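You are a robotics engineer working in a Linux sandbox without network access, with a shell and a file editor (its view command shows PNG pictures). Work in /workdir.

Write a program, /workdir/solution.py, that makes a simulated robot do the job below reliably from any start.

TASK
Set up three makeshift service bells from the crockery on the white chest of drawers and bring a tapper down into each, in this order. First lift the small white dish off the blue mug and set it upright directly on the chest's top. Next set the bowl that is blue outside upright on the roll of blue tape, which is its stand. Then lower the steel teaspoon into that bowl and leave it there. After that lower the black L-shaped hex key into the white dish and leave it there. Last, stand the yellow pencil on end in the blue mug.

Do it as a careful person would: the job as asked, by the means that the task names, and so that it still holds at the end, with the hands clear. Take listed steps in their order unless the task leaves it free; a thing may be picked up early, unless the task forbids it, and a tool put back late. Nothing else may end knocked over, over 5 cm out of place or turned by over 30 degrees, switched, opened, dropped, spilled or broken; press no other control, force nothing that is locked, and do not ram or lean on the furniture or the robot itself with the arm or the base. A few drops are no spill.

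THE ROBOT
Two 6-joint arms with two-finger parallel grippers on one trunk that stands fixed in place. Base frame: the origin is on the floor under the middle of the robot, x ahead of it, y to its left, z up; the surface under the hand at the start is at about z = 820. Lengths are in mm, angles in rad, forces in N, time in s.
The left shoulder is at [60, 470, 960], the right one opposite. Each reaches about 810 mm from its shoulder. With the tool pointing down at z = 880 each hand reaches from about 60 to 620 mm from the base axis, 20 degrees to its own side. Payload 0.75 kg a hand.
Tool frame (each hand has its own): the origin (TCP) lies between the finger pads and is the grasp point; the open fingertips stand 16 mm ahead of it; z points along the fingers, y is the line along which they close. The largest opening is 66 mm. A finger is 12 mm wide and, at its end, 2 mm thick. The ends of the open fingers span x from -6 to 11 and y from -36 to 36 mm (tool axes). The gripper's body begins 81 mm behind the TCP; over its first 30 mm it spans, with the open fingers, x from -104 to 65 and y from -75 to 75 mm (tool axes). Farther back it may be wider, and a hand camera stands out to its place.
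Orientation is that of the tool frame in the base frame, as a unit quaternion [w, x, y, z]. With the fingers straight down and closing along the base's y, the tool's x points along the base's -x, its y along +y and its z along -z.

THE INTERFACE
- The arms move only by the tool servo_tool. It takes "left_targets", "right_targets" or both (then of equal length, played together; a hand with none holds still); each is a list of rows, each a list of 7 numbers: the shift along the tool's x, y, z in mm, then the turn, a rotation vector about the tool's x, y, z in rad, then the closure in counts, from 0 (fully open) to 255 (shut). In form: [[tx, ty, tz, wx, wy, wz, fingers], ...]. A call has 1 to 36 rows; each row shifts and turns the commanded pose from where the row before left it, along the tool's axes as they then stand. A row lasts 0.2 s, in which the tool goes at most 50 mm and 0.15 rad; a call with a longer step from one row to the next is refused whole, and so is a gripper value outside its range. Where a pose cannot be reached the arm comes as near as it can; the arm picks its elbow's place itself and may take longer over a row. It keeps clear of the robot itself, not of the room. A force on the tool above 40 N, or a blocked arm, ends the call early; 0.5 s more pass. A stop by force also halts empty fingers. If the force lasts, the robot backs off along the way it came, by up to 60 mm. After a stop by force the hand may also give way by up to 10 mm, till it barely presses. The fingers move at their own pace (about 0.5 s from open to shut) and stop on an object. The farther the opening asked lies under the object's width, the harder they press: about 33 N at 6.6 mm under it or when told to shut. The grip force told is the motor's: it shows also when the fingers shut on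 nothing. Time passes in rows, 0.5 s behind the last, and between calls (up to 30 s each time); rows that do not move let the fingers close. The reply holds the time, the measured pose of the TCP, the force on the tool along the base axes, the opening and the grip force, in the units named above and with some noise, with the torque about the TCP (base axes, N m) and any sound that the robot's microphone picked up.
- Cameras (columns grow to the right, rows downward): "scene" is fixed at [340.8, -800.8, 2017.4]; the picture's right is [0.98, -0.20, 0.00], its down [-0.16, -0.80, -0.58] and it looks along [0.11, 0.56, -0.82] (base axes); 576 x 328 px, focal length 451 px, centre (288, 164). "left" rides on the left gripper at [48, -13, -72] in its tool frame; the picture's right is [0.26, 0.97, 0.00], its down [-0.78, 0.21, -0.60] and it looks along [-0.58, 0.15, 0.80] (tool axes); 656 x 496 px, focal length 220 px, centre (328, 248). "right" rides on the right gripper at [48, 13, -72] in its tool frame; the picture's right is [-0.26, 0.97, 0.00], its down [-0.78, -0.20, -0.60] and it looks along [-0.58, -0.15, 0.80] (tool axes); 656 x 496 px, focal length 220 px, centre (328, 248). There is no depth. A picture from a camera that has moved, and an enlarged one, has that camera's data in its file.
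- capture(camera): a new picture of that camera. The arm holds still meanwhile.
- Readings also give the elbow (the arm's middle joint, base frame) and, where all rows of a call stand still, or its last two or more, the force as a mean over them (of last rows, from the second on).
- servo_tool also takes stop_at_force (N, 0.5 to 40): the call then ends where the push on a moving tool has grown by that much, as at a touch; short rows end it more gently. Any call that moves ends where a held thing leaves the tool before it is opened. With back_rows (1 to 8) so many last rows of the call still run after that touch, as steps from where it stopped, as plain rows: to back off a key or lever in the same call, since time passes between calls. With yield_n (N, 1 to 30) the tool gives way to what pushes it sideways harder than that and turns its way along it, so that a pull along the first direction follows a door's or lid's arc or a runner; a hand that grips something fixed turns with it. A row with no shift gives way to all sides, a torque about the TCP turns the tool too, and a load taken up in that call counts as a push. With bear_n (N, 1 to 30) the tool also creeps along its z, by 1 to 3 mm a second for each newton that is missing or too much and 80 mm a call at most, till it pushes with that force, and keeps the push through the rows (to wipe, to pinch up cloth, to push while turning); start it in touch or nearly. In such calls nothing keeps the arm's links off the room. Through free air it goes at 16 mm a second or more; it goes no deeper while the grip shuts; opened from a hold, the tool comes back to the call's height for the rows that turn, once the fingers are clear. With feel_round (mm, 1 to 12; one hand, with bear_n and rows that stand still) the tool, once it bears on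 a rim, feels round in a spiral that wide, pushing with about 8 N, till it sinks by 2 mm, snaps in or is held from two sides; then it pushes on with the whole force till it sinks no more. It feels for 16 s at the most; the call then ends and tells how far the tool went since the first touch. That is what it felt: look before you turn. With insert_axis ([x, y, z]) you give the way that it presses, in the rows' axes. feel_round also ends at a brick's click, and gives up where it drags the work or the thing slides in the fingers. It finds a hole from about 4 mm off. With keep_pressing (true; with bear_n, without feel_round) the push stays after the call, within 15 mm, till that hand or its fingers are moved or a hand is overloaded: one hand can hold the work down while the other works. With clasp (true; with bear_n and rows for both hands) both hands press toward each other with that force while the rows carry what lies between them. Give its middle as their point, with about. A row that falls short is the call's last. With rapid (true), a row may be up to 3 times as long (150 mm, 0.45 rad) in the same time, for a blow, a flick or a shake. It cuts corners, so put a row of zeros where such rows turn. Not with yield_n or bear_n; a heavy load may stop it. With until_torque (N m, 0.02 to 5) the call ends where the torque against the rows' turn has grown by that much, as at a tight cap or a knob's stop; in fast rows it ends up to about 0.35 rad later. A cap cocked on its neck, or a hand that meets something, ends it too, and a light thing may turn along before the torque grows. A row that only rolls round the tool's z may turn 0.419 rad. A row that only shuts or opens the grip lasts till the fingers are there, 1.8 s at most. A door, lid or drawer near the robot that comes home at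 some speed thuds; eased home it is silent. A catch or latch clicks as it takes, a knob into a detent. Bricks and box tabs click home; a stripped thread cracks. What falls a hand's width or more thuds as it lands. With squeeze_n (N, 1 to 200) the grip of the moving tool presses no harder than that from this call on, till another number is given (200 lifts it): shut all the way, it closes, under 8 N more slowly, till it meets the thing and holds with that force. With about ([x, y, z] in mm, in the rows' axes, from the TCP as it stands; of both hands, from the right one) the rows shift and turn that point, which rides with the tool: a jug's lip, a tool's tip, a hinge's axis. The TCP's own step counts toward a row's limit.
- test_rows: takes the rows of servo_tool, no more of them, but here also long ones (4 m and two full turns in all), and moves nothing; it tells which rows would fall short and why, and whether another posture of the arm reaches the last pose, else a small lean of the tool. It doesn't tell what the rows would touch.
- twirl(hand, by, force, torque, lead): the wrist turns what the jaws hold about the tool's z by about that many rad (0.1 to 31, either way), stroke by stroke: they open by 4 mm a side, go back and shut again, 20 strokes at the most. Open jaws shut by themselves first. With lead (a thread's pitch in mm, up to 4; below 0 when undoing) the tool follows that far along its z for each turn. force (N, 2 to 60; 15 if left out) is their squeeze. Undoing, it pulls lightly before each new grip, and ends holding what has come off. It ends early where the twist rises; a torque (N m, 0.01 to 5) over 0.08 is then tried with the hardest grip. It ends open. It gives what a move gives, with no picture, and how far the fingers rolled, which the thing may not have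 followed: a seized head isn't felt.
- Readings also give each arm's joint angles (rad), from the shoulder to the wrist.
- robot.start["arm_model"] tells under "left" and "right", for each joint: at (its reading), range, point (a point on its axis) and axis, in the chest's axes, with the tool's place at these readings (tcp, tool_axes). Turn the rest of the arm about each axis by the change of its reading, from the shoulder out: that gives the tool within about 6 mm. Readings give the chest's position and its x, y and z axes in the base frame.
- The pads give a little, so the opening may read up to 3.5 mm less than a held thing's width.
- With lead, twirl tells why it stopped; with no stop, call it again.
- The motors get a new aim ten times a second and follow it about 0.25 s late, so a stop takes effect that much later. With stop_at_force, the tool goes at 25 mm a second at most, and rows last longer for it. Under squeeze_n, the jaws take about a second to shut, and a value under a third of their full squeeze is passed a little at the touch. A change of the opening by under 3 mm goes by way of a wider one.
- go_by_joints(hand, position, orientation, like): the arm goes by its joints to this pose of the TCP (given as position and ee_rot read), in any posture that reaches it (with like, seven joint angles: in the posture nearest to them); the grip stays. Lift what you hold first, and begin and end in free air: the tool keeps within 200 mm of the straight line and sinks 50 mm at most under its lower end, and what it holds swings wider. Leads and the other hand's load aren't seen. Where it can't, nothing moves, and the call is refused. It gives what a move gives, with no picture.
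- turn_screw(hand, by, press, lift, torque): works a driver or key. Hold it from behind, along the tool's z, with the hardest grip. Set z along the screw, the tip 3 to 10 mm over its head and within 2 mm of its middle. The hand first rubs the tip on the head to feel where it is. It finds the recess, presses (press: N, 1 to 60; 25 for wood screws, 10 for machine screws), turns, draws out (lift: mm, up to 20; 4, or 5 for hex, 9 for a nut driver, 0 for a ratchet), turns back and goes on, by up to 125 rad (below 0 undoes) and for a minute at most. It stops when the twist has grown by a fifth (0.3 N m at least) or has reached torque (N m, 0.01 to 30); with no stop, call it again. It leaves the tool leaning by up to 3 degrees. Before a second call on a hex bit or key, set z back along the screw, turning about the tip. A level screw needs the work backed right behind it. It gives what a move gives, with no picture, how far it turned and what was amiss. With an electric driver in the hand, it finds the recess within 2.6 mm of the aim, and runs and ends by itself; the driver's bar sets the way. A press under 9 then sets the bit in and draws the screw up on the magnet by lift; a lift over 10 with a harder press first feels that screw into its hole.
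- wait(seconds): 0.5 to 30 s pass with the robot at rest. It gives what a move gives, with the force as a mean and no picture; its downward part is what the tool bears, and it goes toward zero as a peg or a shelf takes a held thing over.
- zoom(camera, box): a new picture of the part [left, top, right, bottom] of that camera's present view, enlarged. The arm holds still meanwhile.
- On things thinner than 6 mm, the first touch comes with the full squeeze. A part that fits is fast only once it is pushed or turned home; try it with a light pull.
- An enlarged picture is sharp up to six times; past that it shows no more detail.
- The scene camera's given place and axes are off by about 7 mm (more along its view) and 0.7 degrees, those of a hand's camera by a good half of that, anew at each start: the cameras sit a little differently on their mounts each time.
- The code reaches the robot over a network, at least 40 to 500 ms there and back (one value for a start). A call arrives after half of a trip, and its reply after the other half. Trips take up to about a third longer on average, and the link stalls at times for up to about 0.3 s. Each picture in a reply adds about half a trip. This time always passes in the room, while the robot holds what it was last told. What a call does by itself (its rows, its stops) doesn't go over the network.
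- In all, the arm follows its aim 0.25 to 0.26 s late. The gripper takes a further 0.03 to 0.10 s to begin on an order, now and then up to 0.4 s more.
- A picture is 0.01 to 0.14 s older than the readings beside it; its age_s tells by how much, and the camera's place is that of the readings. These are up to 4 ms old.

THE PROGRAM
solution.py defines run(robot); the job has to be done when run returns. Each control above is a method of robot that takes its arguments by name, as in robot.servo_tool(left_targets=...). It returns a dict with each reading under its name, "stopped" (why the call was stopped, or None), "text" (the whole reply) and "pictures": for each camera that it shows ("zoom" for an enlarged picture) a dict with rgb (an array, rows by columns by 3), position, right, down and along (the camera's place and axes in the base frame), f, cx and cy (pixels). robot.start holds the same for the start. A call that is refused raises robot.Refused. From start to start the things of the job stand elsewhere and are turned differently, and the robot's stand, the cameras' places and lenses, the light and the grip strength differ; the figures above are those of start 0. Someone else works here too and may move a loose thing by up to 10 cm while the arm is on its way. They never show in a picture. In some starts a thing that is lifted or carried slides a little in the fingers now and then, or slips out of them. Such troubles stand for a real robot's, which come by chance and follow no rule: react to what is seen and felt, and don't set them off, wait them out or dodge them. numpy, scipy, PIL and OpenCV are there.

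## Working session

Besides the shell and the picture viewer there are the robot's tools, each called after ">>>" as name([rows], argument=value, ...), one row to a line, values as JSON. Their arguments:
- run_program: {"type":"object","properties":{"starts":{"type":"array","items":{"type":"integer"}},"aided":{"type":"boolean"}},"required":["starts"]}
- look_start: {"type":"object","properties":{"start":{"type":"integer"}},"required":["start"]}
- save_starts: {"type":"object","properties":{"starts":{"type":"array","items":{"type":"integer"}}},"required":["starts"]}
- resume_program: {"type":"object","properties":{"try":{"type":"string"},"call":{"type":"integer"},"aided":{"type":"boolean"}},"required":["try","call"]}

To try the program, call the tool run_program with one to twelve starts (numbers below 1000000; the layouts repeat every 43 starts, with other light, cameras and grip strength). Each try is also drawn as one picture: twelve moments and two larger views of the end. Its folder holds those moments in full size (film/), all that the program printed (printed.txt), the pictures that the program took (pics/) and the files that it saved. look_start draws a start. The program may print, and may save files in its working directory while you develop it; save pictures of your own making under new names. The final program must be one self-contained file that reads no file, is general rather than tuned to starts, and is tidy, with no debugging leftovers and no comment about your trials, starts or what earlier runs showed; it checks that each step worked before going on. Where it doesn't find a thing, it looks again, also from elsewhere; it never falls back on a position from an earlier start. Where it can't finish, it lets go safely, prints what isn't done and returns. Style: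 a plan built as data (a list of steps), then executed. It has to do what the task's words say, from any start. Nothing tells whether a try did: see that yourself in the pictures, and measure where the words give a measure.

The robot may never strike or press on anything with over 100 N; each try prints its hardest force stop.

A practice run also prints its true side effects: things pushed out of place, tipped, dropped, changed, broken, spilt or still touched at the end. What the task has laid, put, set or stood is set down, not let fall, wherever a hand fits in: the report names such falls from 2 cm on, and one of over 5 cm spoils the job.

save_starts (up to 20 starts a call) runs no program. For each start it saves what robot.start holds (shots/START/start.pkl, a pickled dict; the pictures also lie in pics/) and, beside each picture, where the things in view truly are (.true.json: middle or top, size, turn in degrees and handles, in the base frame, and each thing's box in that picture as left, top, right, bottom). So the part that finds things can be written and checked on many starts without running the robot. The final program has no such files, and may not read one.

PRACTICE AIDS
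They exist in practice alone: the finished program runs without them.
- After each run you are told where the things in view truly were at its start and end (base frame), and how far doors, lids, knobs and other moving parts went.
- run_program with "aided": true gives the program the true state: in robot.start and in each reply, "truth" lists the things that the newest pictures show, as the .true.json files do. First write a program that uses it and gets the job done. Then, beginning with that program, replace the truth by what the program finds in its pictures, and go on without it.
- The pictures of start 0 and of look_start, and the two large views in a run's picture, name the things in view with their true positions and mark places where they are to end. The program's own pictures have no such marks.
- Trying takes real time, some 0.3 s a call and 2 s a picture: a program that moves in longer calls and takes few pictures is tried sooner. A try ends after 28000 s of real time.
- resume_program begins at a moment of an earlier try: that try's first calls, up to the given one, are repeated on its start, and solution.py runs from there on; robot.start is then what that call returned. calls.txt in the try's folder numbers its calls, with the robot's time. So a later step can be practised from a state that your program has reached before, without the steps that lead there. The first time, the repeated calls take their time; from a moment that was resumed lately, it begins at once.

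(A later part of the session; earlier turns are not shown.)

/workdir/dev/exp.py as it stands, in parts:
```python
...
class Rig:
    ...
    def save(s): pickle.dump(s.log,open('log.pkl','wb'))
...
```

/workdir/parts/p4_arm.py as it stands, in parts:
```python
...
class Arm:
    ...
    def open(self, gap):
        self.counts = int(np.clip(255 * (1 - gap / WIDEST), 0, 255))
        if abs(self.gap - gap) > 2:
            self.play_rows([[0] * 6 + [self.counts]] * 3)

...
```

>>> run_program(starts=[231,238,239,240,241,242,243,244,245,246,247,248])

```text
start 231: the program ran to its end; ended at 642 s after 378 calls; force stops 0; side effects: none; picture: runs/057_start231/film.png
truly, at the start (base frame, mm): small dish middle [470.0, -181.0, 926.0], turned 90.0 degrees; white chest top top [511.0, 150.0, 820.0], turned -90.0 degrees; cereal bowl middle [631.0, -65.0, 854.0], turned -40.0 degrees; masking tape middle [558.0, 137.0, 832.0], turned 72.0 degrees; teaspoon middle [340.0, 8.0, 827.0], turned -150.0 degrees; hex key middle [399.0, 156.0, 822.0], turned -95.0 degrees; pencil middle [333.0, -125.0, 824.0], turned 41.0 degrees; mug middle [470.0, -163.0, 867.0], turned 90.0 degrees; lid middle [470.0, 409.0, 1030.0], turned -110.0 degrees; water bottle middle [470.0, 409.0, 926.0], turned -110.0 degrees
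truly, at the end (base frame, mm): small dish middle [589.0, -217.0, 831.0], turned 165.0 degrees; cereal bowl middle [558.0, 136.0, 871.0], turned -45.0 degrees; masking tape middle [558.0, 136.0, 832.0], turned 72.0 degrees; teaspoon middle [584.0, 135.0, 882.0], turned 177.0 degrees; hex key middle [588.0, -203.0, 838.0], turned -90.0 degrees; pencil middle [487.0, -182.0, 897.0], turned 171.0 degrees; mug middle [469.0, -163.0, 867.0], turned 90.0 degrees; lid middle [470.0, 409.0, 1030.0], turned -110.0 degrees
truly, parts that move: top white chest drawer slides from 0 (shut) to 343 (open) mm: 0 at the start, 0 to 0 on the way, 0 at the end; second white chest drawer slides from 0 (shut) to 343 (open) mm: 0 at the start, 0 to 0 on the way, 0 at the end
The three bells are set up, each with its tapper.

start 238: the program ran to its end; ended at 450 s after 289 calls; force stops 0; side effects: none; picture: runs/057_start238/film.png
truly, at the start (base frame, mm): small dish middle [470.0, -4.0, 926.0], turned 90.0 degrees; white chest top top [511.0, 300.0, 820.0], turned -90.0 degrees; cereal bowl middle [640.0, 122.0, 854.0], turned 4.0 degrees; masking tape middle [473.0, 343.0, 832.0], turned 161.0 degrees; teaspoon middle [431.0, 138.0, 827.0], turned 9.0 degrees; hex key middle [325.0, 375.0, 822.0], turned -89.0 degrees; pencil middle [400.0, -14.0, 824.0], turned -97.0 degrees; mug middle [470.0, 14.0, 867.0], turned 90.0 degrees
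truly, at the end (base frame, mm): small dish middle [368.0, 219.0, 831.0], turned 94.0 degrees; white chest top top [511.0, 300.0, 820.0], turned -90.0 degrees; cereal bowl middle [473.0, 344.0, 870.0], turned 1.0 degrees; masking tape middle [473.0, 344.0, 832.0], turned 161.0 degrees; teaspoon middle [451.0, 331.0, 883.0], turned 30.0 degrees; hex key middle [370.0, 232.0, 838.0], turned -90.0 degrees; pencil middle [468.0, -4.0, 913.0], turned 116.0 degrees; mug middle [470.0, 13.0, 867.0], turned 91.0 degrees
truly, parts that move: top white chest drawer slides from 0 (shut) to 343 (open) mm: 0 at the start, 0 to 0 on the way, 0 at the end; second white chest drawer slides from 0 (shut) to 343 (open) mm: 0 at the start, 0 to 0 on the way, 0 at the end
Setback: the spoon doesn't show where it was.
Setback: the spoon has slipped from the fingers.
The three bells are set up, each with its tapper.

start 239: the program ran to its end; ended at 393 s after 271 calls; force stops 0; side effects: none; picture: runs/057_start239/film.png
truly, at the start (base frame, mm): small dish middle [564.0, -40.0, 926.0], turned 90.0 degrees; white chest top top [511.0, 200.0, 820.0], turned -90.0 degrees; cereal bowl middle [630.0, 128.0, 854.0], turned 92.0 degrees; masking tape middle [645.0, 351.0, 832.0], turned 46.0 degrees; teaspoon middle [332.0, 132.0, 827.0], turned -132.0 degrees; hex key middle [441.0, 254.0, 822.0], turned 3.0 degrees; pencil middle [397.0, -43.0, 824.0], turned -155.0 degrees; mug middle [564.0, -22.0, 867.0], turned 90.0 degrees
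truly, at the end (base frame, mm): small dish middle [418.0, 70.0, 831.0], turned 89.0 degrees; white chest top top [511.0, 200.0, 820.0], turned -90.0 degrees; cereal bowl middle [647.0, 351.0, 871.0], turned 108.0 degrees; masking tape middle [647.0, 351.0, 832.0], turned 47.0 degrees; teaspoon middle [671.0, 358.0, 882.0], turned -165.0 degrees; hex key middle [410.0, 59.0, 838.0], turned 60.0 degrees; pencil middle [572.0, -23.0, 898.0], turned 64.0 degrees; mug middle [564.0, -22.0, 867.0], turned 90.0 degrees
truly, parts that move: top white chest drawer slides from 0 (shut) to 343 (open) mm: 0 at the start, 0 to 0 on the way, 0 at the end; second white chest drawer slides from 0 (shut) to 343 (open) mm: 0 at the start, 0 to 0 on the way, 0 at the end
The three bells are set up, each with its tapper.

start 240: the program ran to its end; ended at 470 s after 325 calls; force stops 0; side effects: none; picture: runs/057_start240/film.png
truly, at the start (base frame, mm): small dish middle [470.0, -223.0, 926.0], turned 90.0 degrees; white chest top top [511.0, 100.0, 820.0], turned -90.0 degrees; cereal bowl middle [576.0, -57.0, 854.0], turned -176.0 degrees; masking tape middle [545.0, 117.0, 832.0], turned 41.0 degrees; teaspoon middle [363.0, 14.0, 827.0], turned 6.0 degrees; hex key middle [401.0, 135.0, 822.0], turned 158.0 degrees; pencil middle [344.0, -167.0, 824.0], turned 102.0 degrees; mug middle [470.0, -205.0, 867.0], turned 90.0 degrees; lid middle [470.0, 367.0, 1030.0], turned -110.0 degrees; water bottle middle [470.0, 367.0, 926.0], turned -110.0 degrees
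truly, at the end (base frame, mm): small dish middle [420.0, -71.0, 831.0], turned 77.0 degrees; white chest top top [511.0, 100.0, 820.0], turned -90.0 degrees; cereal bowl middle [546.0, 123.0, 871.0], turned -173.0 degrees; masking tape middle [546.0, 123.0, 832.0], turned 41.0 degrees; teaspoon middle [553.0, 98.0, 882.0], turned 108.0 degrees; hex key middle [433.0, -81.0, 838.0], turned 151.0 degrees; pencil middle [478.0, -242.0, 899.0], turned -76.0 degrees; mug middle [470.0, -206.0, 867.0], turned 93.0 degrees; lid middle [470.0, 367.0, 1030.0], turned -110.0 degrees; water bottle middle [470.0, 367.0, 926.0], turned -110.0 degrees
truly, parts that move: top white chest drawer slides from 0 (shut) to 343 (open) mm: 0 at the start, 0 to 0 on the way, 0 at the end; second white chest drawer slides from 0 (shut) to 343 (open) mm: 0 at the start, 0 to 0 on the way, 0 at the end
Setback: the dish has slipped from the fingers.
The three bells are set up, each with its tapper.

start 241: the program ran to its end; ended at 490 s after 309 calls; force stops 0; side effects: none; picture: runs/057_start241/film.png
truly, at the start (base frame, mm): small dish middle [470.0, -261.0, 926.0], turned 90.0 degrees; white chest top top [511.0, 100.0, 820.0], turned -90.0 degrees; cereal bowl middle [622.0, -109.0, 854.0], turned 64.0 degrees; masking tape middle [595.0, 147.0, 832.0], turned 63.0 degrees; teaspoon middle [365.0, 57.0, 827.0], turned 179.0 degrees; hex key middle [404.0, 143.0, 822.0], turned 132.0 degrees; pencil middle [334.0, -160.0, 824.0], turned 62.0 degrees; mug middle [470.0, -243.0, 867.0], turned 90.0 degrees; lid middle [470.0, 329.0, 1030.0], turned -110.0 degrees; water bottle middle [470.0, 329.0, 926.0], turned -110.0 degrees
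truly, at the end (base frame, mm): small dish middle [515.0, 36.0, 831.0], turned -168.0 degrees; white chest top top [511.0, 100.0, 820.0], turned -90.0 degrees; cereal bowl middle [595.0, 147.0, 871.0], turned 59.0 degrees; masking tape middle [594.0, 147.0, 832.0], turned 63.0 degrees; teaspoon middle [619.0, 141.0, 883.0], turned 165.0 degrees; hex key middle [528.0, 32.0, 838.0], turned 164.0 degrees; pencil middle [478.0, -278.0, 897.0], turned 112.0 degrees; mug middle [470.0, -243.0, 867.0], turned 90.0 degrees; lid middle [470.0, 329.0, 1030.0], turned -110.0 degrees; water bottle middle [470.0, 329.0, 926.0], turned -110.0 degrees
truly, parts that move: top white chest drawer slides from 0 (shut) to 343 (open) mm: 0 at the start, 0 to 0 on the way, 0 at the end; second white chest drawer slides from 0 (shut) to 343 (open) mm: 0 at the start, 0 to 0 on the way, 0 at the end
The three bells are set up, each with its tapper.

start 242: the program ran to its end; ended at 394 s after 258 calls; force stops 0; side effects: none; picture: runs/057_start242/film.png
truly, at the start (base frame, mm): small dish middle [470.0, -81.0, 926.0], turned 90.0 degrees; white chest top top [511.0, 300.0, 820.0], turned -90.0 degrees; cereal bowl middle [530.0, 69.0, 854.0], turned 90.0 degrees; masking tape middle [669.0, 272.0, 832.0], turned -152.0 degrees; teaspoon middle [348.0, 178.0, 827.0], turned 92.0 degrees; hex key middle [439.0, 225.0, 822.0], turned -71.0 degrees; pencil middle [392.0, 5.0, 824.0], turned -99.0 degrees; mug middle [470.0, -63.0, 867.0], turned 90.0 degrees; lid middle [470.0, 509.0, 1030.0], turned -110.0 degrees; water bottle middle [470.0, 509.0, 926.0], turned -110.0 degrees
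truly, at the end (base frame, mm): small dish middle [537.0, 261.0, 831.0], turned 75.0 degrees; white chest top top [511.0, 300.0, 820.0], turned -90.0 degrees; cereal bowl middle [671.0, 271.0, 870.0], turned 105.0 degrees; masking tape middle [671.0, 271.0, 832.0], turned -152.0 degrees; teaspoon middle [689.0, 253.0, 882.0], turned 135.0 degrees; hex key middle [535.0, 275.0, 838.0], turned -74.0 degrees; pencil middle [484.0, -93.0, 898.0], turned 147.0 degrees; mug middle [470.0, -63.0, 867.0], turned 90.0 degrees
truly, parts that move: top white chest drawer slides from 0 (shut) to 343 (open) mm: 0 at the start, 0 to 0 on the way, 0 at the end; second white chest drawer slides from 0 (shut) to 343 (open) mm: 0 at the start, 0 to 0 on the way, 0 at the end
The three bells are set up, each with its tapper.

start 243: the program ran to its end; ended at 565 s after 352 calls; force stops 0; side effects: masking tape was pushed out of place; picture: runs/057_start243/film.png
truly, at the start (base frame, mm): small dish middle [553.0, -40.0, 926.0], turned 90.0 degrees; white chest top top [511.0, 200.0, 820.0], turned -90.0 degrees; cereal bowl middle [613.0, 110.0, 854.0], turned 90.0 degrees; masking tape middle [562.0, 297.0, 832.0], turned 105.0 degrees; teaspoon middle [336.0, 220.0, 827.0], turned -166.0 degrees; hex key middle [433.0, 388.0, 822.0], turned 107.0 degrees; pencil middle [430.0, 85.0, 824.0], turned -111.0 degrees; mug middle [553.0, -22.0, 867.0], turned 90.0 degrees
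truly, at the end (base frame, mm): small dish middle [369.0, -70.0, 831.0], turned 82.0 degrees; white chest top top [511.0, 200.0, 820.0], turned -90.0 degrees; cereal bowl middle [460.0, 518.0, 870.0], turned 112.0 degrees; masking tape middle [461.0, 518.0, 832.0], turned 72.0 degrees; teaspoon middle [485.0, 509.0, 882.0], turned 166.0 degrees; hex key middle [368.0, -56.0, 838.0], turned -90.0 degrees; pencil middle [574.0, -47.0, 898.0], turned 165.0 degrees; mug middle [556.0, -23.0, 867.0], turned 92.0 degrees
truly, parts that move: top white chest drawer slides from 0 (shut) to 343 (open) mm: 0 at the start, 0 to 0 on the way, 0 at the end; second white chest drawer slides from 0 (shut) to 343 (open) mm: 0 at the start, 0 to 0 on the way, 0 at the end
Setback: the dish has slipped from the fingers.
Setback: the tape is not where it was.
The tape has been moved.
The three bells are set up, each with its tapper.

start 244: the program ran to its end; ended at 365 s after 245 calls; force stops 0; side effects: none; picture: runs/057_start244/film.png
truly, at the start (base frame, mm): small dish middle [470.0, -110.0, 926.0], turned 90.0 degrees; white chest top top [511.0, 200.0, 820.0], turned -90.0 degrees; cereal bowl middle [614.0, 60.0, 854.0], turned -5.0 degrees; masking tape middle [636.0, 238.0, 832.0], turned 176.0 degrees; teaspoon middle [439.0, 41.0, 827.0], turned 49.0 degrees; hex key middle [365.0, 259.0, 822.0], turned -152.0 degrees; pencil middle [317.0, -54.0, 824.0], turned -107.0 degrees; mug middle [470.0, -92.0, 867.0], turned 90.0 degrees; lid middle [470.0, 480.0, 1030.0], turned -110.0 degrees
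truly, at the end (base frame, mm): small dish middle [367.0, 108.0, 831.0], turned 72.0 degrees; white chest top top [511.0, 200.0, 820.0], turned -90.0 degrees; cereal bowl middle [638.0, 237.0, 870.0], turned -4.0 degrees; masking tape middle [637.0, 237.0, 832.0], turned 176.0 degrees; teaspoon middle [653.0, 221.0, 884.0], turned 135.0 degrees; hex key middle [379.0, 115.0, 838.0], turned -150.0 degrees; pencil middle [485.0, -122.0, 898.0], turned 150.0 degrees; mug middle [470.0, -92.0, 867.0], turned 90.0 degrees
truly, parts that move: top white chest drawer slides from 0 (shut) to 343 (open) mm: 0 at the start, 0 to 0 on the way, 0 at the end; second white chest drawer slides from 0 (shut) to 343 (open) mm: 0 at the start, 0 to 0 on the way, 0 at the end
The three bells are set up, each with its tapper.

start 245: the program ran to its end; ended at 363 s after 229 calls; force stops 0; side effects: none; picture: runs/057_start245/film.png
truly, at the start (base frame, mm): small dish middle [470.0, -81.0, 926.0], turned 90.0 degrees; white chest top top [511.0, 100.0, 820.0], turned -90.0 degrees; cereal bowl middle [530.0, 69.0, 854.0], turned 90.0 degrees; masking tape middle [611.0, 327.0, 832.0], turned -146.0 degrees; teaspoon middle [416.0, 204.0, 827.0], turned 158.0 degrees; hex key middle [379.0, 383.0, 822.0], turned 107.0 degrees; pencil middle [320.0, -117.0, 824.0], turned -61.0 degrees; mug middle [470.0, -63.0, 867.0], turned 90.0 degrees; water bottle middle [470.0, 509.0, 926.0], turned -110.0 degrees
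truly, at the end (base frame, mm): small dish middle [368.0, 47.0, 831.0], turned 104.0 degrees; white chest top top [511.0, 100.0, 820.0], turned -90.0 degrees; cereal bowl middle [607.0, 328.0, 871.0], turned 89.0 degrees; masking tape middle [607.0, 328.0, 832.0], turned -146.0 degrees; teaspoon middle [632.0, 321.0, 883.0], turned 168.0 degrees; hex key middle [373.0, 36.0, 838.0], turned 106.0 degrees; pencil middle [488.0, -86.0, 899.0], turned -21.0 degrees; mug middle [469.0, -63.0, 867.0], turned 90.0 degrees
truly, parts that move: top white chest drawer slides from 0 (shut) to 343 (open) mm: 0 at the start, 0 to 0 on the way, 0 at the end; second white chest drawer slides from 0 (shut) to 343 (open) mm: 0 at the start, 0 to 0 on the way, 0 at the end
The three bells are set up, each with its tapper.

start 246: the program ran to its end; ended at 427 s after 260 calls; force stops 0; side effects: none; picture: runs/057_start246/film.png
truly, at the start (base frame, mm): small dish middle [470.0, -192.0, 926.0], turned 90.0 degrees; white chest top top [511.0, 200.0, 820.0], turned -90.0 degrees; cereal bowl middle [542.0, 4.0, 854.0], turned -85.0 degrees; masking tape middle [568.0, 223.0, 832.0], turned 100.0 degrees; teaspoon middle [339.0, 31.0, 827.0], turned 3.0 degrees; hex key middle [366.0, 229.0, 822.0], turned 180.0 degrees; pencil middle [360.0, -170.0, 824.0], turned -52.0 degrees; mug middle [470.0, -174.0, 867.0], turned 90.0 degrees; lid middle [470.0, 398.0, 1030.0], turned -110.0 degrees; water bottle middle [470.0, 398.0, 926.0], turned -110.0 degrees
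truly, at the end (base frame, mm): small dish middle [398.0, -62.0, 831.0], turned 89.0 degrees; white chest top top [511.0, 200.0, 820.0], turned -90.0 degrees; cereal bowl middle [568.0, 226.0, 871.0], turned -55.0 degrees; masking tape middle [568.0, 226.0, 832.0], turned 100.0 degrees; teaspoon middle [569.0, 200.0, 883.0], turned 88.0 degrees; hex key middle [411.0, -68.0, 838.0], turned 149.0 degrees; pencil middle [472.0, -173.0, 898.0], turned -83.0 degrees; mug middle [470.0, -174.0, 867.0], turned 90.0 degrees; lid middle [470.0, 398.0, 1030.0], turned -110.0 degrees
truly, parts that move: top white chest drawer slides from 0 (shut) to 343 (open) mm: 0 at the start, 0 to 0 on the way, 0 at the end; second white chest drawer slides from 0 (shut) to 343 (open) mm: 0 at the start, 0 to 0 on the way, 0 at the end
The three bells are set up, each with its tapper.

start 247: the program ran to its end; ended at 380 s after 266 calls; force stops 0; side effects: none; picture: runs/057_start247/film.png
truly, at the start (base frame, mm): small dish middle [524.0, -140.0, 926.0], turned 90.0 degrees; white chest top top [511.0, 100.0, 820.0], turned -90.0 degrees; cereal bowl middle [634.0, 51.0, 854.0], turned -163.0 degrees; masking tape middle [630.0, 237.0, 832.0], turned -53.0 degrees; teaspoon middle [340.0, 37.0, 827.0], turned -82.0 degrees; hex key middle [486.0, 210.0, 822.0], turned 147.0 degrees; pencil middle [364.0, -96.0, 824.0], turned -24.0 degrees; mug middle [524.0, -122.0, 867.0], turned 90.0 degrees; lid middle [524.0, 450.0, 1030.0], turned -110.0 degrees
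truly, at the end (base frame, mm): small dish middle [449.0, 29.0, 831.0], turned 104.0 degrees; white chest top top [511.0, 100.0, 820.0], turned -90.0 degrees; cereal bowl middle [630.0, 239.0, 870.0], turned -163.0 degrees; masking tape middle [630.0, 239.0, 832.0], turned -53.0 degrees; teaspoon middle [653.0, 241.0, 884.0], turned -179.0 degrees; hex key middle [460.0, 23.0, 838.0], turned 150.0 degrees; pencil middle [521.0, -121.0, 898.0], turned -97.0 degrees; mug middle [523.0, -122.0, 867.0], turned 90.0 degrees
truly, parts that move: top white chest drawer slides from 0 (shut) to 343 (open) mm: 0 at the start, 0 to 0 on the way, 0 at the end; second white chest drawer slides from 0 (shut) to 343 (open) mm: 0 at the start, 0 to 0 on the way, 0 at the end
The three bells are set up, each with its tapper.

start 248: the program ran to its end; ended at 325 s after 243 calls; force stops 0; side effects: none; picture: runs/057_start248/film.png
truly, at the start (base frame, mm): small dish middle [470.0, -72.0, 926.0], turned 90.0 degrees; white chest top top [511.0, 200.0, 820.0], turned -90.0 degrees; cereal bowl middle [655.0, 140.0, 854.0], turned -46.0 degrees; masking tape middle [499.0, 354.0, 832.0], turned -78.0 degrees; teaspoon middle [360.0, 166.0, 827.0], turned -178.0 degrees; hex key middle [313.0, 372.0, 822.0], turned -81.0 degrees; pencil middle [349.0, -98.0, 824.0], turned -89.0 degrees; mug middle [470.0, -54.0, 867.0], turned 90.0 degrees; lid middle [470.0, 518.0, 1030.0], turned -110.0 degrees; water bottle middle [470.0, 518.0, 926.0], turned -110.0 degrees
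truly, at the end (base frame, mm): small dish middle [407.0, 60.0, 831.0], turned 103.0 degrees; white chest top top [511.0, 200.0, 820.0], turned -90.0 degrees; cereal bowl middle [499.0, 355.0, 870.0], turned -29.0 degrees; masking tape middle [499.0, 355.0, 832.0], turned -78.0 degrees; teaspoon middle [525.0, 355.0, 883.0], turned 180.0 degrees; hex key middle [414.0, 72.0, 838.0], turned -120.0 degrees; pencil middle [484.0, -84.0, 897.0], turned 142.0 degrees; mug middle [470.0, -54.0, 867.0], turned 90.0 degrees
truly, parts that move: top white chest drawer slides from 0 (shut) to 343 (open) mm: 0 at the start, 0 to 0 on the way, 0 at the end; second white chest drawer slides from 0 (shut) to 343 (open) mm: 0 at the start, 0 to 0 on the way, 0 at the end
The three bells are set up, each with its tapper.
```

```bash
cd /workdir; cmp solution.py bak/solution_fallback12.py && echo same; ls runs/057_start243; cat runs/057_start243/printed.txt; cat runs/057_start243/calls.txt | cut -c1-200 | head -150; cat dev/t231.py
```

```text
same
calls.txt
film
film.png
pics
printed.txt
solution.py
Setback: the dish has slipped from the fingers.
Setback: the tape is not where it was.
The tape has been moved.
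The three bells are set up, each with its tapper.
1 3.3 s servo_tool
2 8.9 s servo_tool
3 9.2 s capture
4 11.2 s zoom
5 11.7 s zoom
6 25.0 s servo_tool
7 25.2 s capture
8 29.1 s servo_tool
9 31.1 s servo_tool
10 33.1 s servo_tool
11 33.4 s capture
12 33.8 s zoom
13 34.3 s zoom
14 35.3 s capture
15 37.6 s servo_tool
16 39.0 s servo_tool
17 39.3 s capture
18 41.4 s servo_tool
19 43.0 s servo_tool
20 44.4 s servo_tool
21 45.7 s servo_tool
22 47.3 s servo_tool
23 48.7 s servo_tool
24 50.1 s servo_tool
25 52.5 s servo_tool
26 54.3 s servo_tool
27 54.6 s capture
28 56.3 s servo_tool
29 57.7 s servo_tool
30 60.5 s servo_tool
31 61.8 s wait
32 64.2 s servo_tool
33 65.8 s servo_tool
34 71.2 s servo_tool
35 71.5 s capture
36 71.9 s zoom
37 72.4 s zoom
38 79.3 s servo_tool
39 83.9 s servo_tool
40 84.2 s capture
41 84.6 s zoom
42 85.0 s zoom
43 86.1 s capture
44 88.2 s servo_tool
45 89.6 s servo_tool
46 89.9 s capture
47 91.8 s servo_tool
48 93.5 s servo_tool
49 95.1 s servo_tool
50 96.5 s servo_tool
51 98.9 s servo_tool
52 100.7 s servo_tool
53 101.0 s capture
54 103.9 s servo_tool
55 104.2 s capture
56 104.6 s zoom
57 105.0 s zoom
58 107.6 s servo_tool
59 109.2 s servo_tool
60 109.5 s capture
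61 111.2 s servo_tool
62 111.5 s capture
63 113.4 s servo_tool
64 114.8 s servo_tool
65 116.2 s servo_tool
66 117.5 s servo_tool
67 118.9 s servo_tool
68 120.3 s servo_tool
69 121.7 s servo_tool
70 123.3 s servo_tool
71 124.7 s servo_tool
72 126.1 s servo_tool
73 128.9 s servo_tool
74 130.5 s servo_tool
75 135.3 s servo_tool
76 135.6 s capture
77 136.1 s zoom
78 136.5 s zoom
79 140.6 s servo_tool
80 140.8 s capture
81 145.8 s servo_tool
82 147.1 s servo_tool
83 148.5 s servo_tool
84 148.8 s capture
85 149.3 s zoom
86 149.7 s zoom
87 150.7 s capture
88 153.2 s servo_tool
89 154.6 s servo_tool
90 154.8 s capture
91 156.8 s servo_tool
92 158.4 s servo_tool
93 160.0 s servo_tool
94 161.4 s servo_tool
95 163.8 s servo_tool
96 165.6 s servo_tool
97 165.8 s capture
98 167.7 s servo_tool
99 169.3 s servo_tool
100 170.9 s servo_tool
101 172.5 s servo_tool
102 175.3 s servo_tool
103 175.6 s capture
104 176.2 s capture
105 176.7 s zoom
106 177.1 s zoom
107 180.7 s servo_tool
108 181.0 s capture
109 181.6 s capture
110 182.1 s zoom
111 182.5 s zoom
112 186.0 s servo_tool
113 186.3 s capture
114 186.9 s capture
115 187.4 s zoom
116 187.8 s zoom
117 193.4 s servo_tool
118 195.0 s servo_tool
119 196.6 s servo_tool
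120 198.2 s servo_tool
121 200.0 s servo_tool
122 201.6 s servo_tool
123 203.4 s servo_tool
124 203.6 s capture
125 204.1 s zoom
126 204.5 s zoom
127 207.4 s servo_tool
128 209.0 s servo_tool
129 209.3 s capture
130 211.0 s servo_tool
131 212.4 s servo_tool
132 212.7 s capture
133 214.6 s servo_tool
134 215.9 s servo_tool
135 217.3 s servo_tool
136 218.7 s servo_tool
137 220.1 s servo_tool
138 221.5 s servo_tool
139 222.9 s servo_tool
140 224.3 s servo_tool
141 225.7 s servo_tool
142 227.5 s servo_tool
143 228.8 s wait
144 230.4 s servo_tool
145 232.0 s servo_tool
146 237.0 s servo_tool
147 237.3 s capture
148 237.8 s zoom
149 238.2 s zoom
150 241.9 s servo_tool
import sys; sys.path.insert(0,'/workdir/dev')
from looks import *; import sv,pickle
def show(tag,x): print(tag,'%.2f(%.2f/%.2f/%.2f)'%(x.quality,x.support,x.share,x.colour),x.pose is not None and (x.pose[:3,3],round(np.degrees(S.lean(x.pose)))))
ims=[]; t=None
for n,v,cam in sv.views(S,'056_start231',[6,69,181,290,323,355]):
    t=t or S.Table(cam.top)
    if n<323: S.update_map(v,t,S.ROUND_THINGS); continue
    if n==323:
        print({s.name:P[:3,3] for s,P in t.things.items()})
        show('near',S.seen_near(v,t,S.DISH,t.things[S.DISH]))
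        log=[]; old=S.fit
        def fit(*a,**k):
            x=old(*a,**k); log.append(x); return x
        S.fit=fit; x=S.seen_on_top(v,t,S.DISH); S.fit=old
        for k,y in enumerate(log):
            if y.quality>.55: show('   %d'%k,y)
        show('best',x); print({s.name:t.depth(S.DISH,x.pose,s) for s in t.things})
    else: show('again',S.seen_near(v,t,S.DISH,x.pose)); show('true',S.seen_near(v,t,S.DISH,t.things[S.DISH]))
    ims.append(sv.draw(v,[(S.DISH,x.pose)],x.pose[:3,3],110,2))
mosaic(ims,2,'out/s231.png',1)
```

View /workdir/runs/057_start243/film.png

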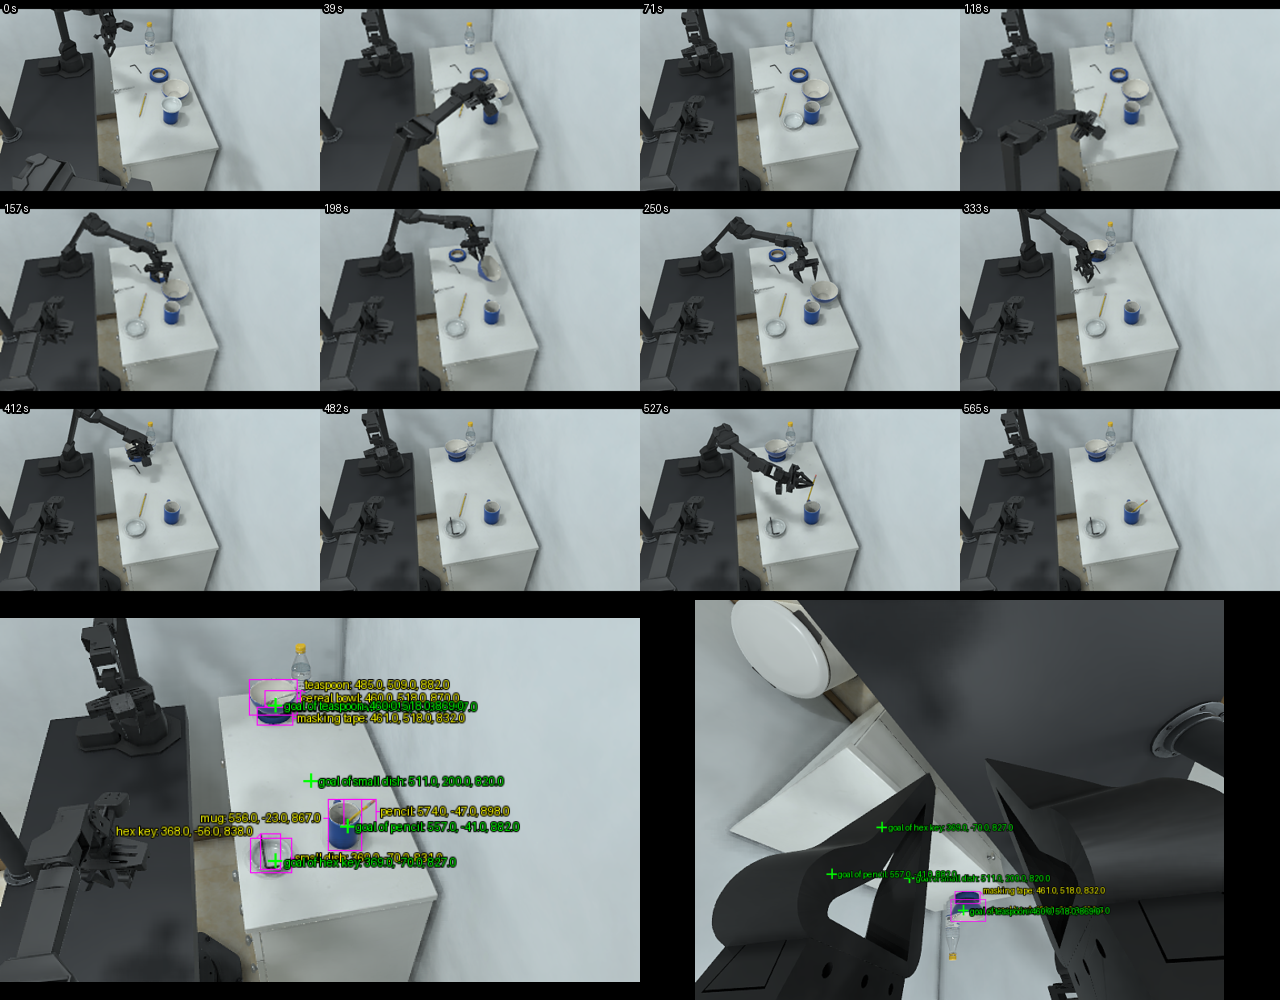

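```bash
cd /workdir; ls runs/057_start243/pics | grep png | tr '\n' ' '; wc -l parts/*; cat parts/p9_job.py
```

```text
000_left.png 000_right.png 000_scene.png 004_scene.png 005_zoom.png 006_zoom.png 009_right.png 014_scene.png 015_zoom.png 016_zoom.png 017_right.png 021_right.png 033_right.png 044_scene.png 045_zoom.png 046_zoom.png 050_scene.png 051_zoom.png 052_zoom.png 053_right.png 057_right.png 066_right.png 068_scene.png 069_zoom.png 070_zoom.png 073_right.png 076_right.png 093_scene.png 094_zoom.png 095_zoom.png 097_left.png 102_scene.png 103_zoom.png 104_zoom.png 105_left.png 108_left.png 117_left.png 124_left.png 125_scene.png 126_zoom.png 127_zoom.png 129_left.png 130_scene.png 131_zoom.png 132_zoom.png 134_left.png 135_scene.png 136_zoom.png 137_zoom.png 146_scene.png 147_zoom.png 148_zoom.png 151_left.png 154_left.png 171_scene.png 172_zoom.png 173_zoom.png 179_scene.png 180_zoom.png 181_zoom.png 182_left.png 187_left.png 197_left.png 213_left.png 215_left.png 216_left.png 232_scene.png 233_zoom.png 234_zoom.png 237_scene.png 238_zoom.png 239_zoom.png 240_left.png 243_left.png 255_left.png 259_left.png 262_left.png 263_left.png 281_scene.png 282_zoom.png 283_zoom.png 286_scene.png 287_zoom.png 288_zoom.png 289_left.png 292_left.png 305_left.png 313_left.png 317_left.png 318_left.png 333_scene.png 334_zoom.png 335_zoom.png 338_scene.png 339_zoom.png 340_zoom.png 341_left.png 344_left.png 356_left.png 360_left.png 361_scene.png 362_zoom.png 363_zoom.png 367_left.png 369_left.png 387_scene.png 388_zoom.png 389_zoom.png    115 parts/p1_geometry.py
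   291 parts/p2_shapes.py
   279 parts/p3_vision.py
   378 parts/p4_arm.py
    98 parts/p5_map.py
   265 parts/p6_plan.py
    27 parts/p7_steps.py
   240 parts/p8_survey.py
   325 parts/p9_job.py
  2018 total


# ---------------------------------------------------------------- doing it

HELD = spread(4, 1.5, 4, 0.06, 0.1, 0.06)   # doubt about a held thing, in the tool's axes
ATTEMPTS = 8                                # for each step


class Job:
    """Carries out PLAN with both arms."""

    def __init__(self, robot):
        self.arms = [Arm(robot, hand) for hand in ("left", "right")]
        self.camera = SceneCamera(robot)
        self.table = None
        self.unseen = []        # things that the last survey didn't find
        self.lifted = set()     # things that were lifted and have not been set down since
        self.spent = Counter()  # attempts made at each step

    def go(self, arm, pose):
        """Takes the hand to the pose by a route over the things."""
        for _ in range(3):
            arm.travel(route(self.table, arm, pose) if self.table else [pose])
            if apart(arm.pose, pose) < 25:
                return
        raise Setback(f"the {arm.hand} arm doesn't get to where it is sent")

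    def park(self):
        for arm in self.arms:
            if apart(arm.pose, arm.home) > 60:
                self.go(arm, arm.home)

    # Looking

    def look(self, arm):
        """A view from the hand. It sets the arm's pose right, and that of crockery in the fingers."""
        view = arm.view(self.table.top)
        if arm.load and isinstance(arm.load[0], Round):
            shape = arm.load[0]
            about = lever(arm.held[:3, 3] - arm.pose[:3, 3]) @ np.kron(np.eye(2), arm.pose[:3, :3])
            seen = best_fit(view, shape, arm.held, about @ HELD @ about.T, 24)
            note("load", shape.name, "%.2f %.2f" % (seen.support, seen.share), difference(inverse(arm.pose) @ seen.pose, arm.load[1]) * [1, 1, 1, 57, 57, 57], "gap", arm.gap)
            if seen.support > 0.6:
                arm.load = shape, inverse(arm.pose) @ seen.pose
        if arm.load:
            view.cover(place(arm.held, arm.load[0].hull), 12)
        arm.locate(view, self.table.landmarks(view))
        return view

    def wake(self, arm):
        """A hand's first look is taken from high above the things, as its pose is still in doubt."""
        if not arm.calibrated:
            arm.open(WIDEST)
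            self.go(arm, shift(365, 140 * arm.side, 1135) @ turn("z", -0.8 * arm.side) @ turn("y", np.pi - 0.25))
            self.look(arm)

    def lookouts(self, places):
        """Views from the hands: of these places first, then of the whole top."""
        for target in places + list(place(self.table.top, [(-30, y, 0) for y in (320, 110, -110, -320)])):
            arm = min(self.arms, key=lambda arm: np.linalg.norm(target - arm.shoulder))
            x, y, _ = target - arm.shoulder
            height = 40 if BOTTLE in self.table.things else 150
            pose = shift(arm.shoulder) @ turn("z", np.arctan2(y, x)) @ shift(min(np.hypot(x, y) - 150, 450), 0, height)
            pose = pose @ turn("y", np.pi - 0.2)
            if hand_gap(self.table, arm, pose[None], WIDEST)[0] < 20:
                pose = arm.raised(pose, 70)
            self.wake(arm)
            arm.open(WIDEST)
            self.go(arm, pose)
            note("LOOKOUT", target)
            yield self.look(arm)
            self.park()

    def survey(self):
        """Maps the things with the scene camera, and looks from the hands for those that it doesn't show."""
        self.park()
        scene = self.camera.view()
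        self.table = self.table or Table(self.camera.top)
        self.unseen = []
        for shapes in (ROUND_THINGS, SLIM_THINGS):
            missing = [shape for shape in update_map(scene, self.table, shapes, self.lifted)
                       if shape is not BOTTLE or BOTTLE not in self.table.things]
            places = [self.table.things[shape][:3, 3] for shape in missing if shape in self.table.things]
            for view in self.lookouts(places) if missing else ():
                missing = update_map(view, self.table, missing, self.lifted)
                if not missing:
                    break
            self.unseen += missing
        self.park()
        note("TRUTH", self.table)

    def watch(self, arm):
        """Maps anew what has been moved while the arm was on its way. Tells whether the scene camera shows any."""
        view = self.camera.view()
        arm.blank(view)
        moved = moved_things(view, self.table)
        self.table.things.update(moved)
        for shape in moved:
            print(f"The {shape.name} has been moved.")
        return bool(moved)

    def find_support(self, arm, support):
        """Maps the support anew, by the hand's view or else the scene camera's. Tells whether either shows it."""
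        pose = self.table.things[support]
        seen = seen_near(self.look(arm), self.table, support, pose, 12)
        note("find", support.name, seen, pose)
        if seen.quality < SURE or seen.share < 0.4:
            view = self.camera.view()
            view.cover(place(arm.held, arm.load[0].hull), 6)
            seen = seen_near(view, self.table, support, pose)
            note("find", support.name, seen, pose)
            if LIKELY < seen.quality <= SURE:
                return True
            if seen.quality <= LIKELY:
                seen = seen_on_top(view, self.table, support)
        found = seen.quality > SURE and apart(seen.pose, pose) < NEARBY
        if found:
            self.table.things[support] = unspun(seen.pose, pose)
        return found

    # Handling

    def follow(self, arm, shape):
        """Maps the shape anew from the hand, and returns the small move that it seems to have made."""
        things = self.table.things
        expected, seen = things[shape], seen_again(self.look(arm), self.table, shape)
        note("find", shape.name, seen, things[shape])
        if seen.quality <= LIKELY:
            raise Setback(f"the {shape.name} doesn't show where it was")
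        things[shape] = unspun(seen.pose, expected) if isinstance(shape, Round) else seen.pose
        now, before = lying(shape, things[shape]), lying(shape, expected)
        if np.linalg.norm(difference(now, before) * [1, 1, 1, 60, 60, 60]) > 25:
            raise Setback(f"the {shape.name} is not where it was")
        return now @ inverse(before)

    def pick(self, arm, shape, grasp):
        """Closes in on the shape with two looks, grips it, lifts it and checks that it has come along."""
        things, crockery = self.table.things, isinstance(shape, Round)
        self.wake(arm)
        roomy = shaft_gap(self.table, arm, grasp[None], WIDEST, shape, (42, 75))[0] > 15
        arm.open(WIDEST if roomy else shape.opening)
        self.go(arm, arm.raised(grasp, 75))
        if self.watch(arm):
            raise Setback("the move has to be planned anew")
        grasp = self.follow(arm, shape) @ grasp
        arm.settle(arm.raised(grasp, 42), 3.0, 3)
        grasp = self.follow(arm, shape) @ grasp
        arm.open(shape.opening)
        arm.settle(arm.raised(grasp, 25 if crockery else 14), 3.0, 3)
        if not arm.descend(grasp, 0 if crockery else 9):
            raise Setback(f"the fingers have met something over the {shape.name}")
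        if not crockery:
            arm.touch_down(grasp, 14 if self.table.rests_on(shape, CHEST) else 2)
        arm.shut()
        note("shut", arm.gap, difference(arm.pose, grasp) * [1, 1, 1, 57, 57, 57])
        if not shape.thickness[0] < arm.gap < shape.thickness[1]:
            raise Setback(f"the fingers have no sound grip on the {shape.name}")
        (nearer,), _ = slides(self.table, arm, shape, grasp[None])
        note("slide", (nearer - grasp)[:3, 3], arm.leverage(grasp))
        rise = max(50, self.table.sunk(shape) + 25)
        arm.load = shape, inverse(grasp) @ things.pop(shape)
        self.lifted.add(shape)
        if apart(nearer, grasp) > 5:
            arm.slide(shift(6 * UP) @ nearer)
        arm.travel([arm.raised(nearer, rise)])
        arm.settle(arm.raised(nearer, rise - 5), 12.0, 2)
        self.look(arm)
        if arm.gap < shape.thickness[0]:
            raise Setback(f"the {shape.name} has slid in the fingers")

    def hover(self, arm, goal, height):
        """Brings the load a little above this height over the best of the goal's poses, and returns that one."""
        shape, hold = arm.load
        turning = Rotation.from_matrix(goal.poses[:, :3, :3] @ arm.held[:3, :3].T).magnitude()
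        goal = replace(goal, costs=goal.costs + 0.2 * turning)
        cost, end, _ = best_release(self.table, arm, shape, hold[None], 0, goal, slack=8)
        if not np.isfinite(cost):
            raise Setback(f"the {shape.name} can't be set down there as it is held")
        self.go(arm, arm.raised(goal.poses[end] @ inverse(hold), height + 15))
        return goal.poses[end]

    def lower(self, arm, end, approach, beyond):
        """Lowers the load till it is borne, lets go and takes the hand away."""
        shape = arm.load[0]
        for _ in range(2):
            arm.settle(arm.raised(end @ inverse(arm.load[1]), approach), 3.0, 4)
            self.look(arm)
        release = end @ inverse(arm.load[1])
        if not arm.descend(release, 13):
            arm.travel([arm.raised(release, approach)])
            raise Setback(f"the {shape.name} has met something on its way down")
        self.lifted.discard(shape)
        arm.touch_down(release, beyond)
        note("release", difference(arm.pose, release) * [1, 1, 1, 57, 57, 57])
        self.table.things[shape], arm.load = end, None
        arm.open(shape.opening)
        if shape is PENCIL:
            arm.travel([arm.pose @ shift(0, 0, -45)])

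    def put_on_top(self, arm, spot):
        """Sets the load down at the spot; while it is still above the crockery, a look checks that the spot is free."""
        self.hover(arm, on_top(self.table, arm.load[0], spot), MUG.height)
        self.watch(arm)
        goal = on_top(self.table, arm.load[0], spot)
        self.lower(arm, self.hover(arm, goal, goal.approach), goal.approach, goal.beyond)

    def put_into(self, arm, step):
        """Puts the load on or into its support; if the arm hides that, it first steps aside for a look."""
        things, support, stepped_aside = self.table.things, step.support, False
        for _ in range(4):
            expected = things[support]
            end = self.hover(arm, into(self.table, step), step.approach)
            if not self.find_support(arm, support) and not stepped_aside:
                self.go(arm, aside(self.table, arm, self.camera.pose[:3, 3], expected[:3, 3] + support.height * UP / 2))
                stepped_aside = True
                note("ASIDE")
                if not self.find_support(arm, support):
                    raise Setback(f"the {support.name} is not where it was")
            elif apart(things[support], expected) < 15 and lean(end @ inverse(arm.held)) < 8 * DEG:
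                end = shift(things[support][:3, 3] - expected[:3, 3]) @ end
                return self.lower(arm, end, step.approach, step.beyond)
        raise Setback(f"the {step.thing.name} doesn't come into line with the {support.name}")

    def sweep(self, shape):
        """Pushes a slim thing that no grasp reaches into the open. Tells whether there was a way to."""
        arm, first, last = best_sweep(self.table, self.arms, shape)
        if arm is None:
            return False
        note("SWEEP", arm.hand, first[:3, 3], last[:3, 3], "tilt %.0f" % (180 - lean(first) / DEG))
        self.table.failed.append(first)     # if another stroke is needed, this one has not helped
        self.wake(arm)
        arm.open(shape.opening)
        self.go(arm, first @ shift(0, 0, -100))
        stroke = (last - first)[:3, 3]
        first = self.follow(arm, shape) @ first
        arm.shut()
        for back in (60, 30, 12):
            arm.settle(first @ shift(0, 0, -back), 3.0, 3)
        arm.touch_down(first, 12)
        arm.slide(shift(stroke + UP) @ arm.pose)
        arm.travel([arm.pose @ shift(0, 0, -70)])
        return True

    def let_go(self, arm, origin):
        """Sets down what the hand still holds, best where it came from, and takes the hand clear."""
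        if arm.load:
            for spot in [origin, *islice(free_spots(self.table, arm.load[0], [arm], [1]), 8)]:
                with suppress(Setback):
                    if arm.load:
                        self.put_on_top(arm, spot)
        if arm.load:
            arm.touch_down(arm.pose, arm.held[2, 3] - TOP + 20)
            arm.load = None
        if arm.gap < 25:
            arm.open(30)
        arm.travel([arm.raised(arm.pose, 60)])

    def attempt(self, step):
        """One move toward the step's end. Tells whether there was any to make."""
        if not {step.thing, step.support} - {CHEST} <= set(self.table.things):
            return False
        move = choose_move(self.table, self.arms, step, PLAN[PLAN.index(step) + 1:])
        if isinstance(step.thing, Slim) and not self.table.rests_on(step.thing, step.support):
            if (move.arm is None or self.table.hemmed(step.thing)) and self.sweep(step.thing):
                return True
        if move.arm is None:
            return False
        note("MOVE", step.thing.name, move.arm.hand, "%.1f" % move.cost, move.spot, "tilt %.0f" % (180 - lean(move.grasp) / DEG))
        origin = self.table.things[step.thing]
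        try:
            self.pick(move.arm, step.thing, move.grasp)
            if move.spot is None:
                self.put_into(move.arm, step)
            else:
                self.put_on_top(move.arm, move.spot)
        except Setback as setback:
            note("SETBACK", setback)
            print(f"Setback: {setback}.")
            self.table.failed.append(move.grasp)
        finally:
            self.table.things.setdefault(step.thing, origin)
            self.let_go(move.arm, np.r_[origin[:2, 3], TOP])
        return True

    def done(self, step):
        """A thing that has only fallen into its place is still to be set down, as long as attempts are left."""
        if not (self.table and self.table.rests_on(step.thing, step.support)):
            return False
        return step.thing not in self.lifted or self.spent[step.words] >= ATTEMPTS

    def left_to_do(self):
        return [step for step in PLAN if not self.done(step)]

    def run(self):
        """Surveys and makes one move at a time, always for the first step that the survey doesn't show done."""
        troubles = 0
        while troubles < ATTEMPTS:
            try:
                self.survey()
                steps = self.left_to_do()
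                if not steps or self.spent[steps[0].words] >= ATTEMPTS:
                    break
                hopeful = self.attempt(steps[0]) and steps[0].thing not in self.unseen
                self.spent[steps[0].words] += 1 if hopeful else ATTEMPTS / 2
            except Exception as trouble:
                note("SETBACK", trouble, "" if isinstance(trouble, Setback) else __import__("traceback").format_exc())
                print(f"Setback: {trouble}.")
                troubles += 1
        with suppress(Setback):
            self.park()
        return self.left_to_do()


def run(robot):
    job = Job(robot)
    steps = job.run()
    for step in PLAN:
        if step in steps:
            print(f"Not done: {step.words}.")
        elif step.thing in job.lifted:
            print(f"Not done with care, as the {step.thing.name} fell into its place: {step.words}.")
        elif step.thing in job.unseen:
            print(f"Done, but no view confirms it: {step.words}.")
    if not steps and not job.lifted:
        print("The three bells are set up, each with its tapper.")
```

```bash
cd /workdir; cat > dev/t243.py <<'E'
from PIL import Image, ImageDraw
names=['097_left','102_scene','105_left','108_left','117_left','124_left','125_scene','129_left','130_scene']
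W,H=656,496
im=Image.new('RGB',(3*W,3*H))
for i,n in enumerate(names):
    p=Image.open(f'runs/057_start243/pics/{n}.png').convert('RGB')
    if 'scene' in n:
        p=p.crop((170,20,420,209)).resize((W,H),Image.LANCZOS)
    ImageDraw.Draw(p).text((5,5),n,fill=(255,0,0))
    im.paste(p,((i%3)*W,(i//3)*H))
im.save('out/s243.png')
E
python dev/t243.py; ls runs/057_start243/film; cat runs/057_start243/pics/108_left.json; cat runs/057_start243/pics/117_left.json;  cat runs/057_start243/pics/124_left.json; grep -n "def slides" -A32 parts/p6_plan.py; grep -n "def moved_things" -A25 parts/p8_survey.py
```

```text
00_0s.png
01_39s.png
02_71s.png
03_118s.png
04_157s.png
05_198s.png
06_250s.png
07_333s.png
08_412s.png
09_482s.png
10_527s.png
11_565s.png
{"position": [514.7, 105.2, 985.9], "right": [-0.8974, 0.3116, -0.3122], "down": [0.0865, 0.8184, 0.568], "along": [0.4326, 0.4828, -0.7615], "f": 219.5, "cx": 328.0, "cy": 248.0, "age_s": 0.038}{"position": [514.2, 107.3, 980.6], "right": [-0.9043, 0.3142, -0.2891], "down": [0.0992, 0.8132, 0.5735], "along": [0.4153, 0.4899, -0.7665], "f": 219.5, "cx": 328.0, "cy": 248.0, "age_s": 0.036}{"position": [460.8, 290.8, 1012.3], "right": [-0.8875, 0.3362, -0.3153], "down": [0.1126, 0.8215, 0.5591], "along": [0.447, 0.4606, -0.7669], "f": 219.5, "cx": 328.0, "cy": 248.0, "age_s": 0.03}41:def slides(table, arm, shape, poses):
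42-    """For each grasp, the pose to which the hand draws the shape along the top till it can lift it, and the cost."""
43-    excess = np.maximum(arm.leverage(poses) - shape.leverage, 0)
44-    if not excess.any():
45-        return poses, excess
46-    inward = -unit(arm.wrist(poses) * [1, 1, 0])
47-    ways = np.array([inward @ turn("z", angle)[:3, :3] / np.cos(angle) for angle in (0, 0.7, -0.7)])
48-    ways *= excess[:, None] / 2
49-    ends = shift(ways) @ poses
50-    room = table.clearance(place_balls(shift(ways) @ table.things[shape], shape.balls), (shape,), floor=False)
51-    costs = crowding(np.minimum(room, hand_gap(table, arm, ends, shape.opening, (shape,))))
52-    costs = np.where(excess > 0, costs + np.linalg.norm(ways, axis=-1) / 40, 0)
53-    return ends[costs.argmin(0), np.arange(len(poses))], costs.min(0)
54-
55-
56-def pick_costs(table, arm, shape, poses):
57-    costs = arm.strain(poses)
58-    able = np.isfinite(costs)
59-    ends, sliding = slides(table, arm, shape, poses[able])
60-    costs[able] += crowding(shaft_gap(table, arm, poses[able], shape.opening, shape)) + sliding
61-    costs[able] += arm.strain(arm.raised(ends, 60), shape.leverage + 20) / 4
62-    return costs
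63-
64-
65-def best_release(table, arm, shape, holds, hold_costs, goal, slack=0):
66-    """The cheapest pair of a hold (the shape's pose in the tool frame) and one of the goal's poses."""
67-    poses = goal.poses[:, None] @ inverse(holds)
68-    costs = hold_costs + goal.costs[:, None] + arm.strain(poses, shape.leverage, slack)
69-    costs += arm.strain(arm.raised(poses, goal.approach)) / 4 + ramp(np.pi - lean(poses), 45 * DEG, 95 * DEG)
70-    costs[poses[..., 2, 3] < goal.lowest] = np.inf
71-    order, best = np.argsort(costs, axis=None), (np.inf, None, None)
72-    for batch in np.split(order, np.arange(100, len(order), 100)):
73-        batch = batch[costs.flat[batch] < best[0]]
190:def moved_things(view, table):
191-    """The round things on the top that the view shows well off their places on the map, with their new poses."""
192-    moved = {}
193-    for shape, pose in table.things.items():
194-        if isinstance(shape, Round) and table.rests_on(shape, CHEST):
195-            there, proof = seen_near(view, table, shape, pose), LIKELY if shape is BOTTLE else SURE
196-            if there.quality < proof:
197-                seen = search(view, shape, [pose], level_grid((0, 0), (120, 120), 3), LYING, table.bare(view, shape),
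198-                              least_share=shape.least_share)
199-                note("watch", shape.name, "%.2f/%.2f -> %.2f/%.2f" % (there.quality, there.share, seen.quality, seen.share), seen.quality and apart(seen.pose, pose))
200-                if seen.quality > max(proof, there.quality + 0.15) and apart(seen.pose, pose) > 15:
201-                    moved[shape] = unspun(seen.pose, pose)
202-    return moved
203-
204-
205-def with_handle(view, table):
206-    """The mug's pose, turned so that its handle lies where blue shows, or else where it would be hidden."""
207-    pose = table.things[MUG]
208-    mask = table.mask(view, MUG, pose) * (1 - view.within(place(pose, MUG.hull)))
209-    handles = place(pose @ HEADINGS, along_polyline(MUG.handle[1:-1], 6))
210-    pixels = view.project(handles)
211-    seen = sample(mask, pixels)
212-    scores = ((sample(view.colour("blue"), pixels) * seen).sum(1) + 1.5) / (seen.sum(1) + 3)
213-    scores += (np.roll(scores, 1) + np.roll(scores, -1)) / 2 + np.linalg.norm(handles[:, 0] - view.eye, axis=1) / 2000
214-    return pose @ HEADINGS[scores.argmax()]
215-
```

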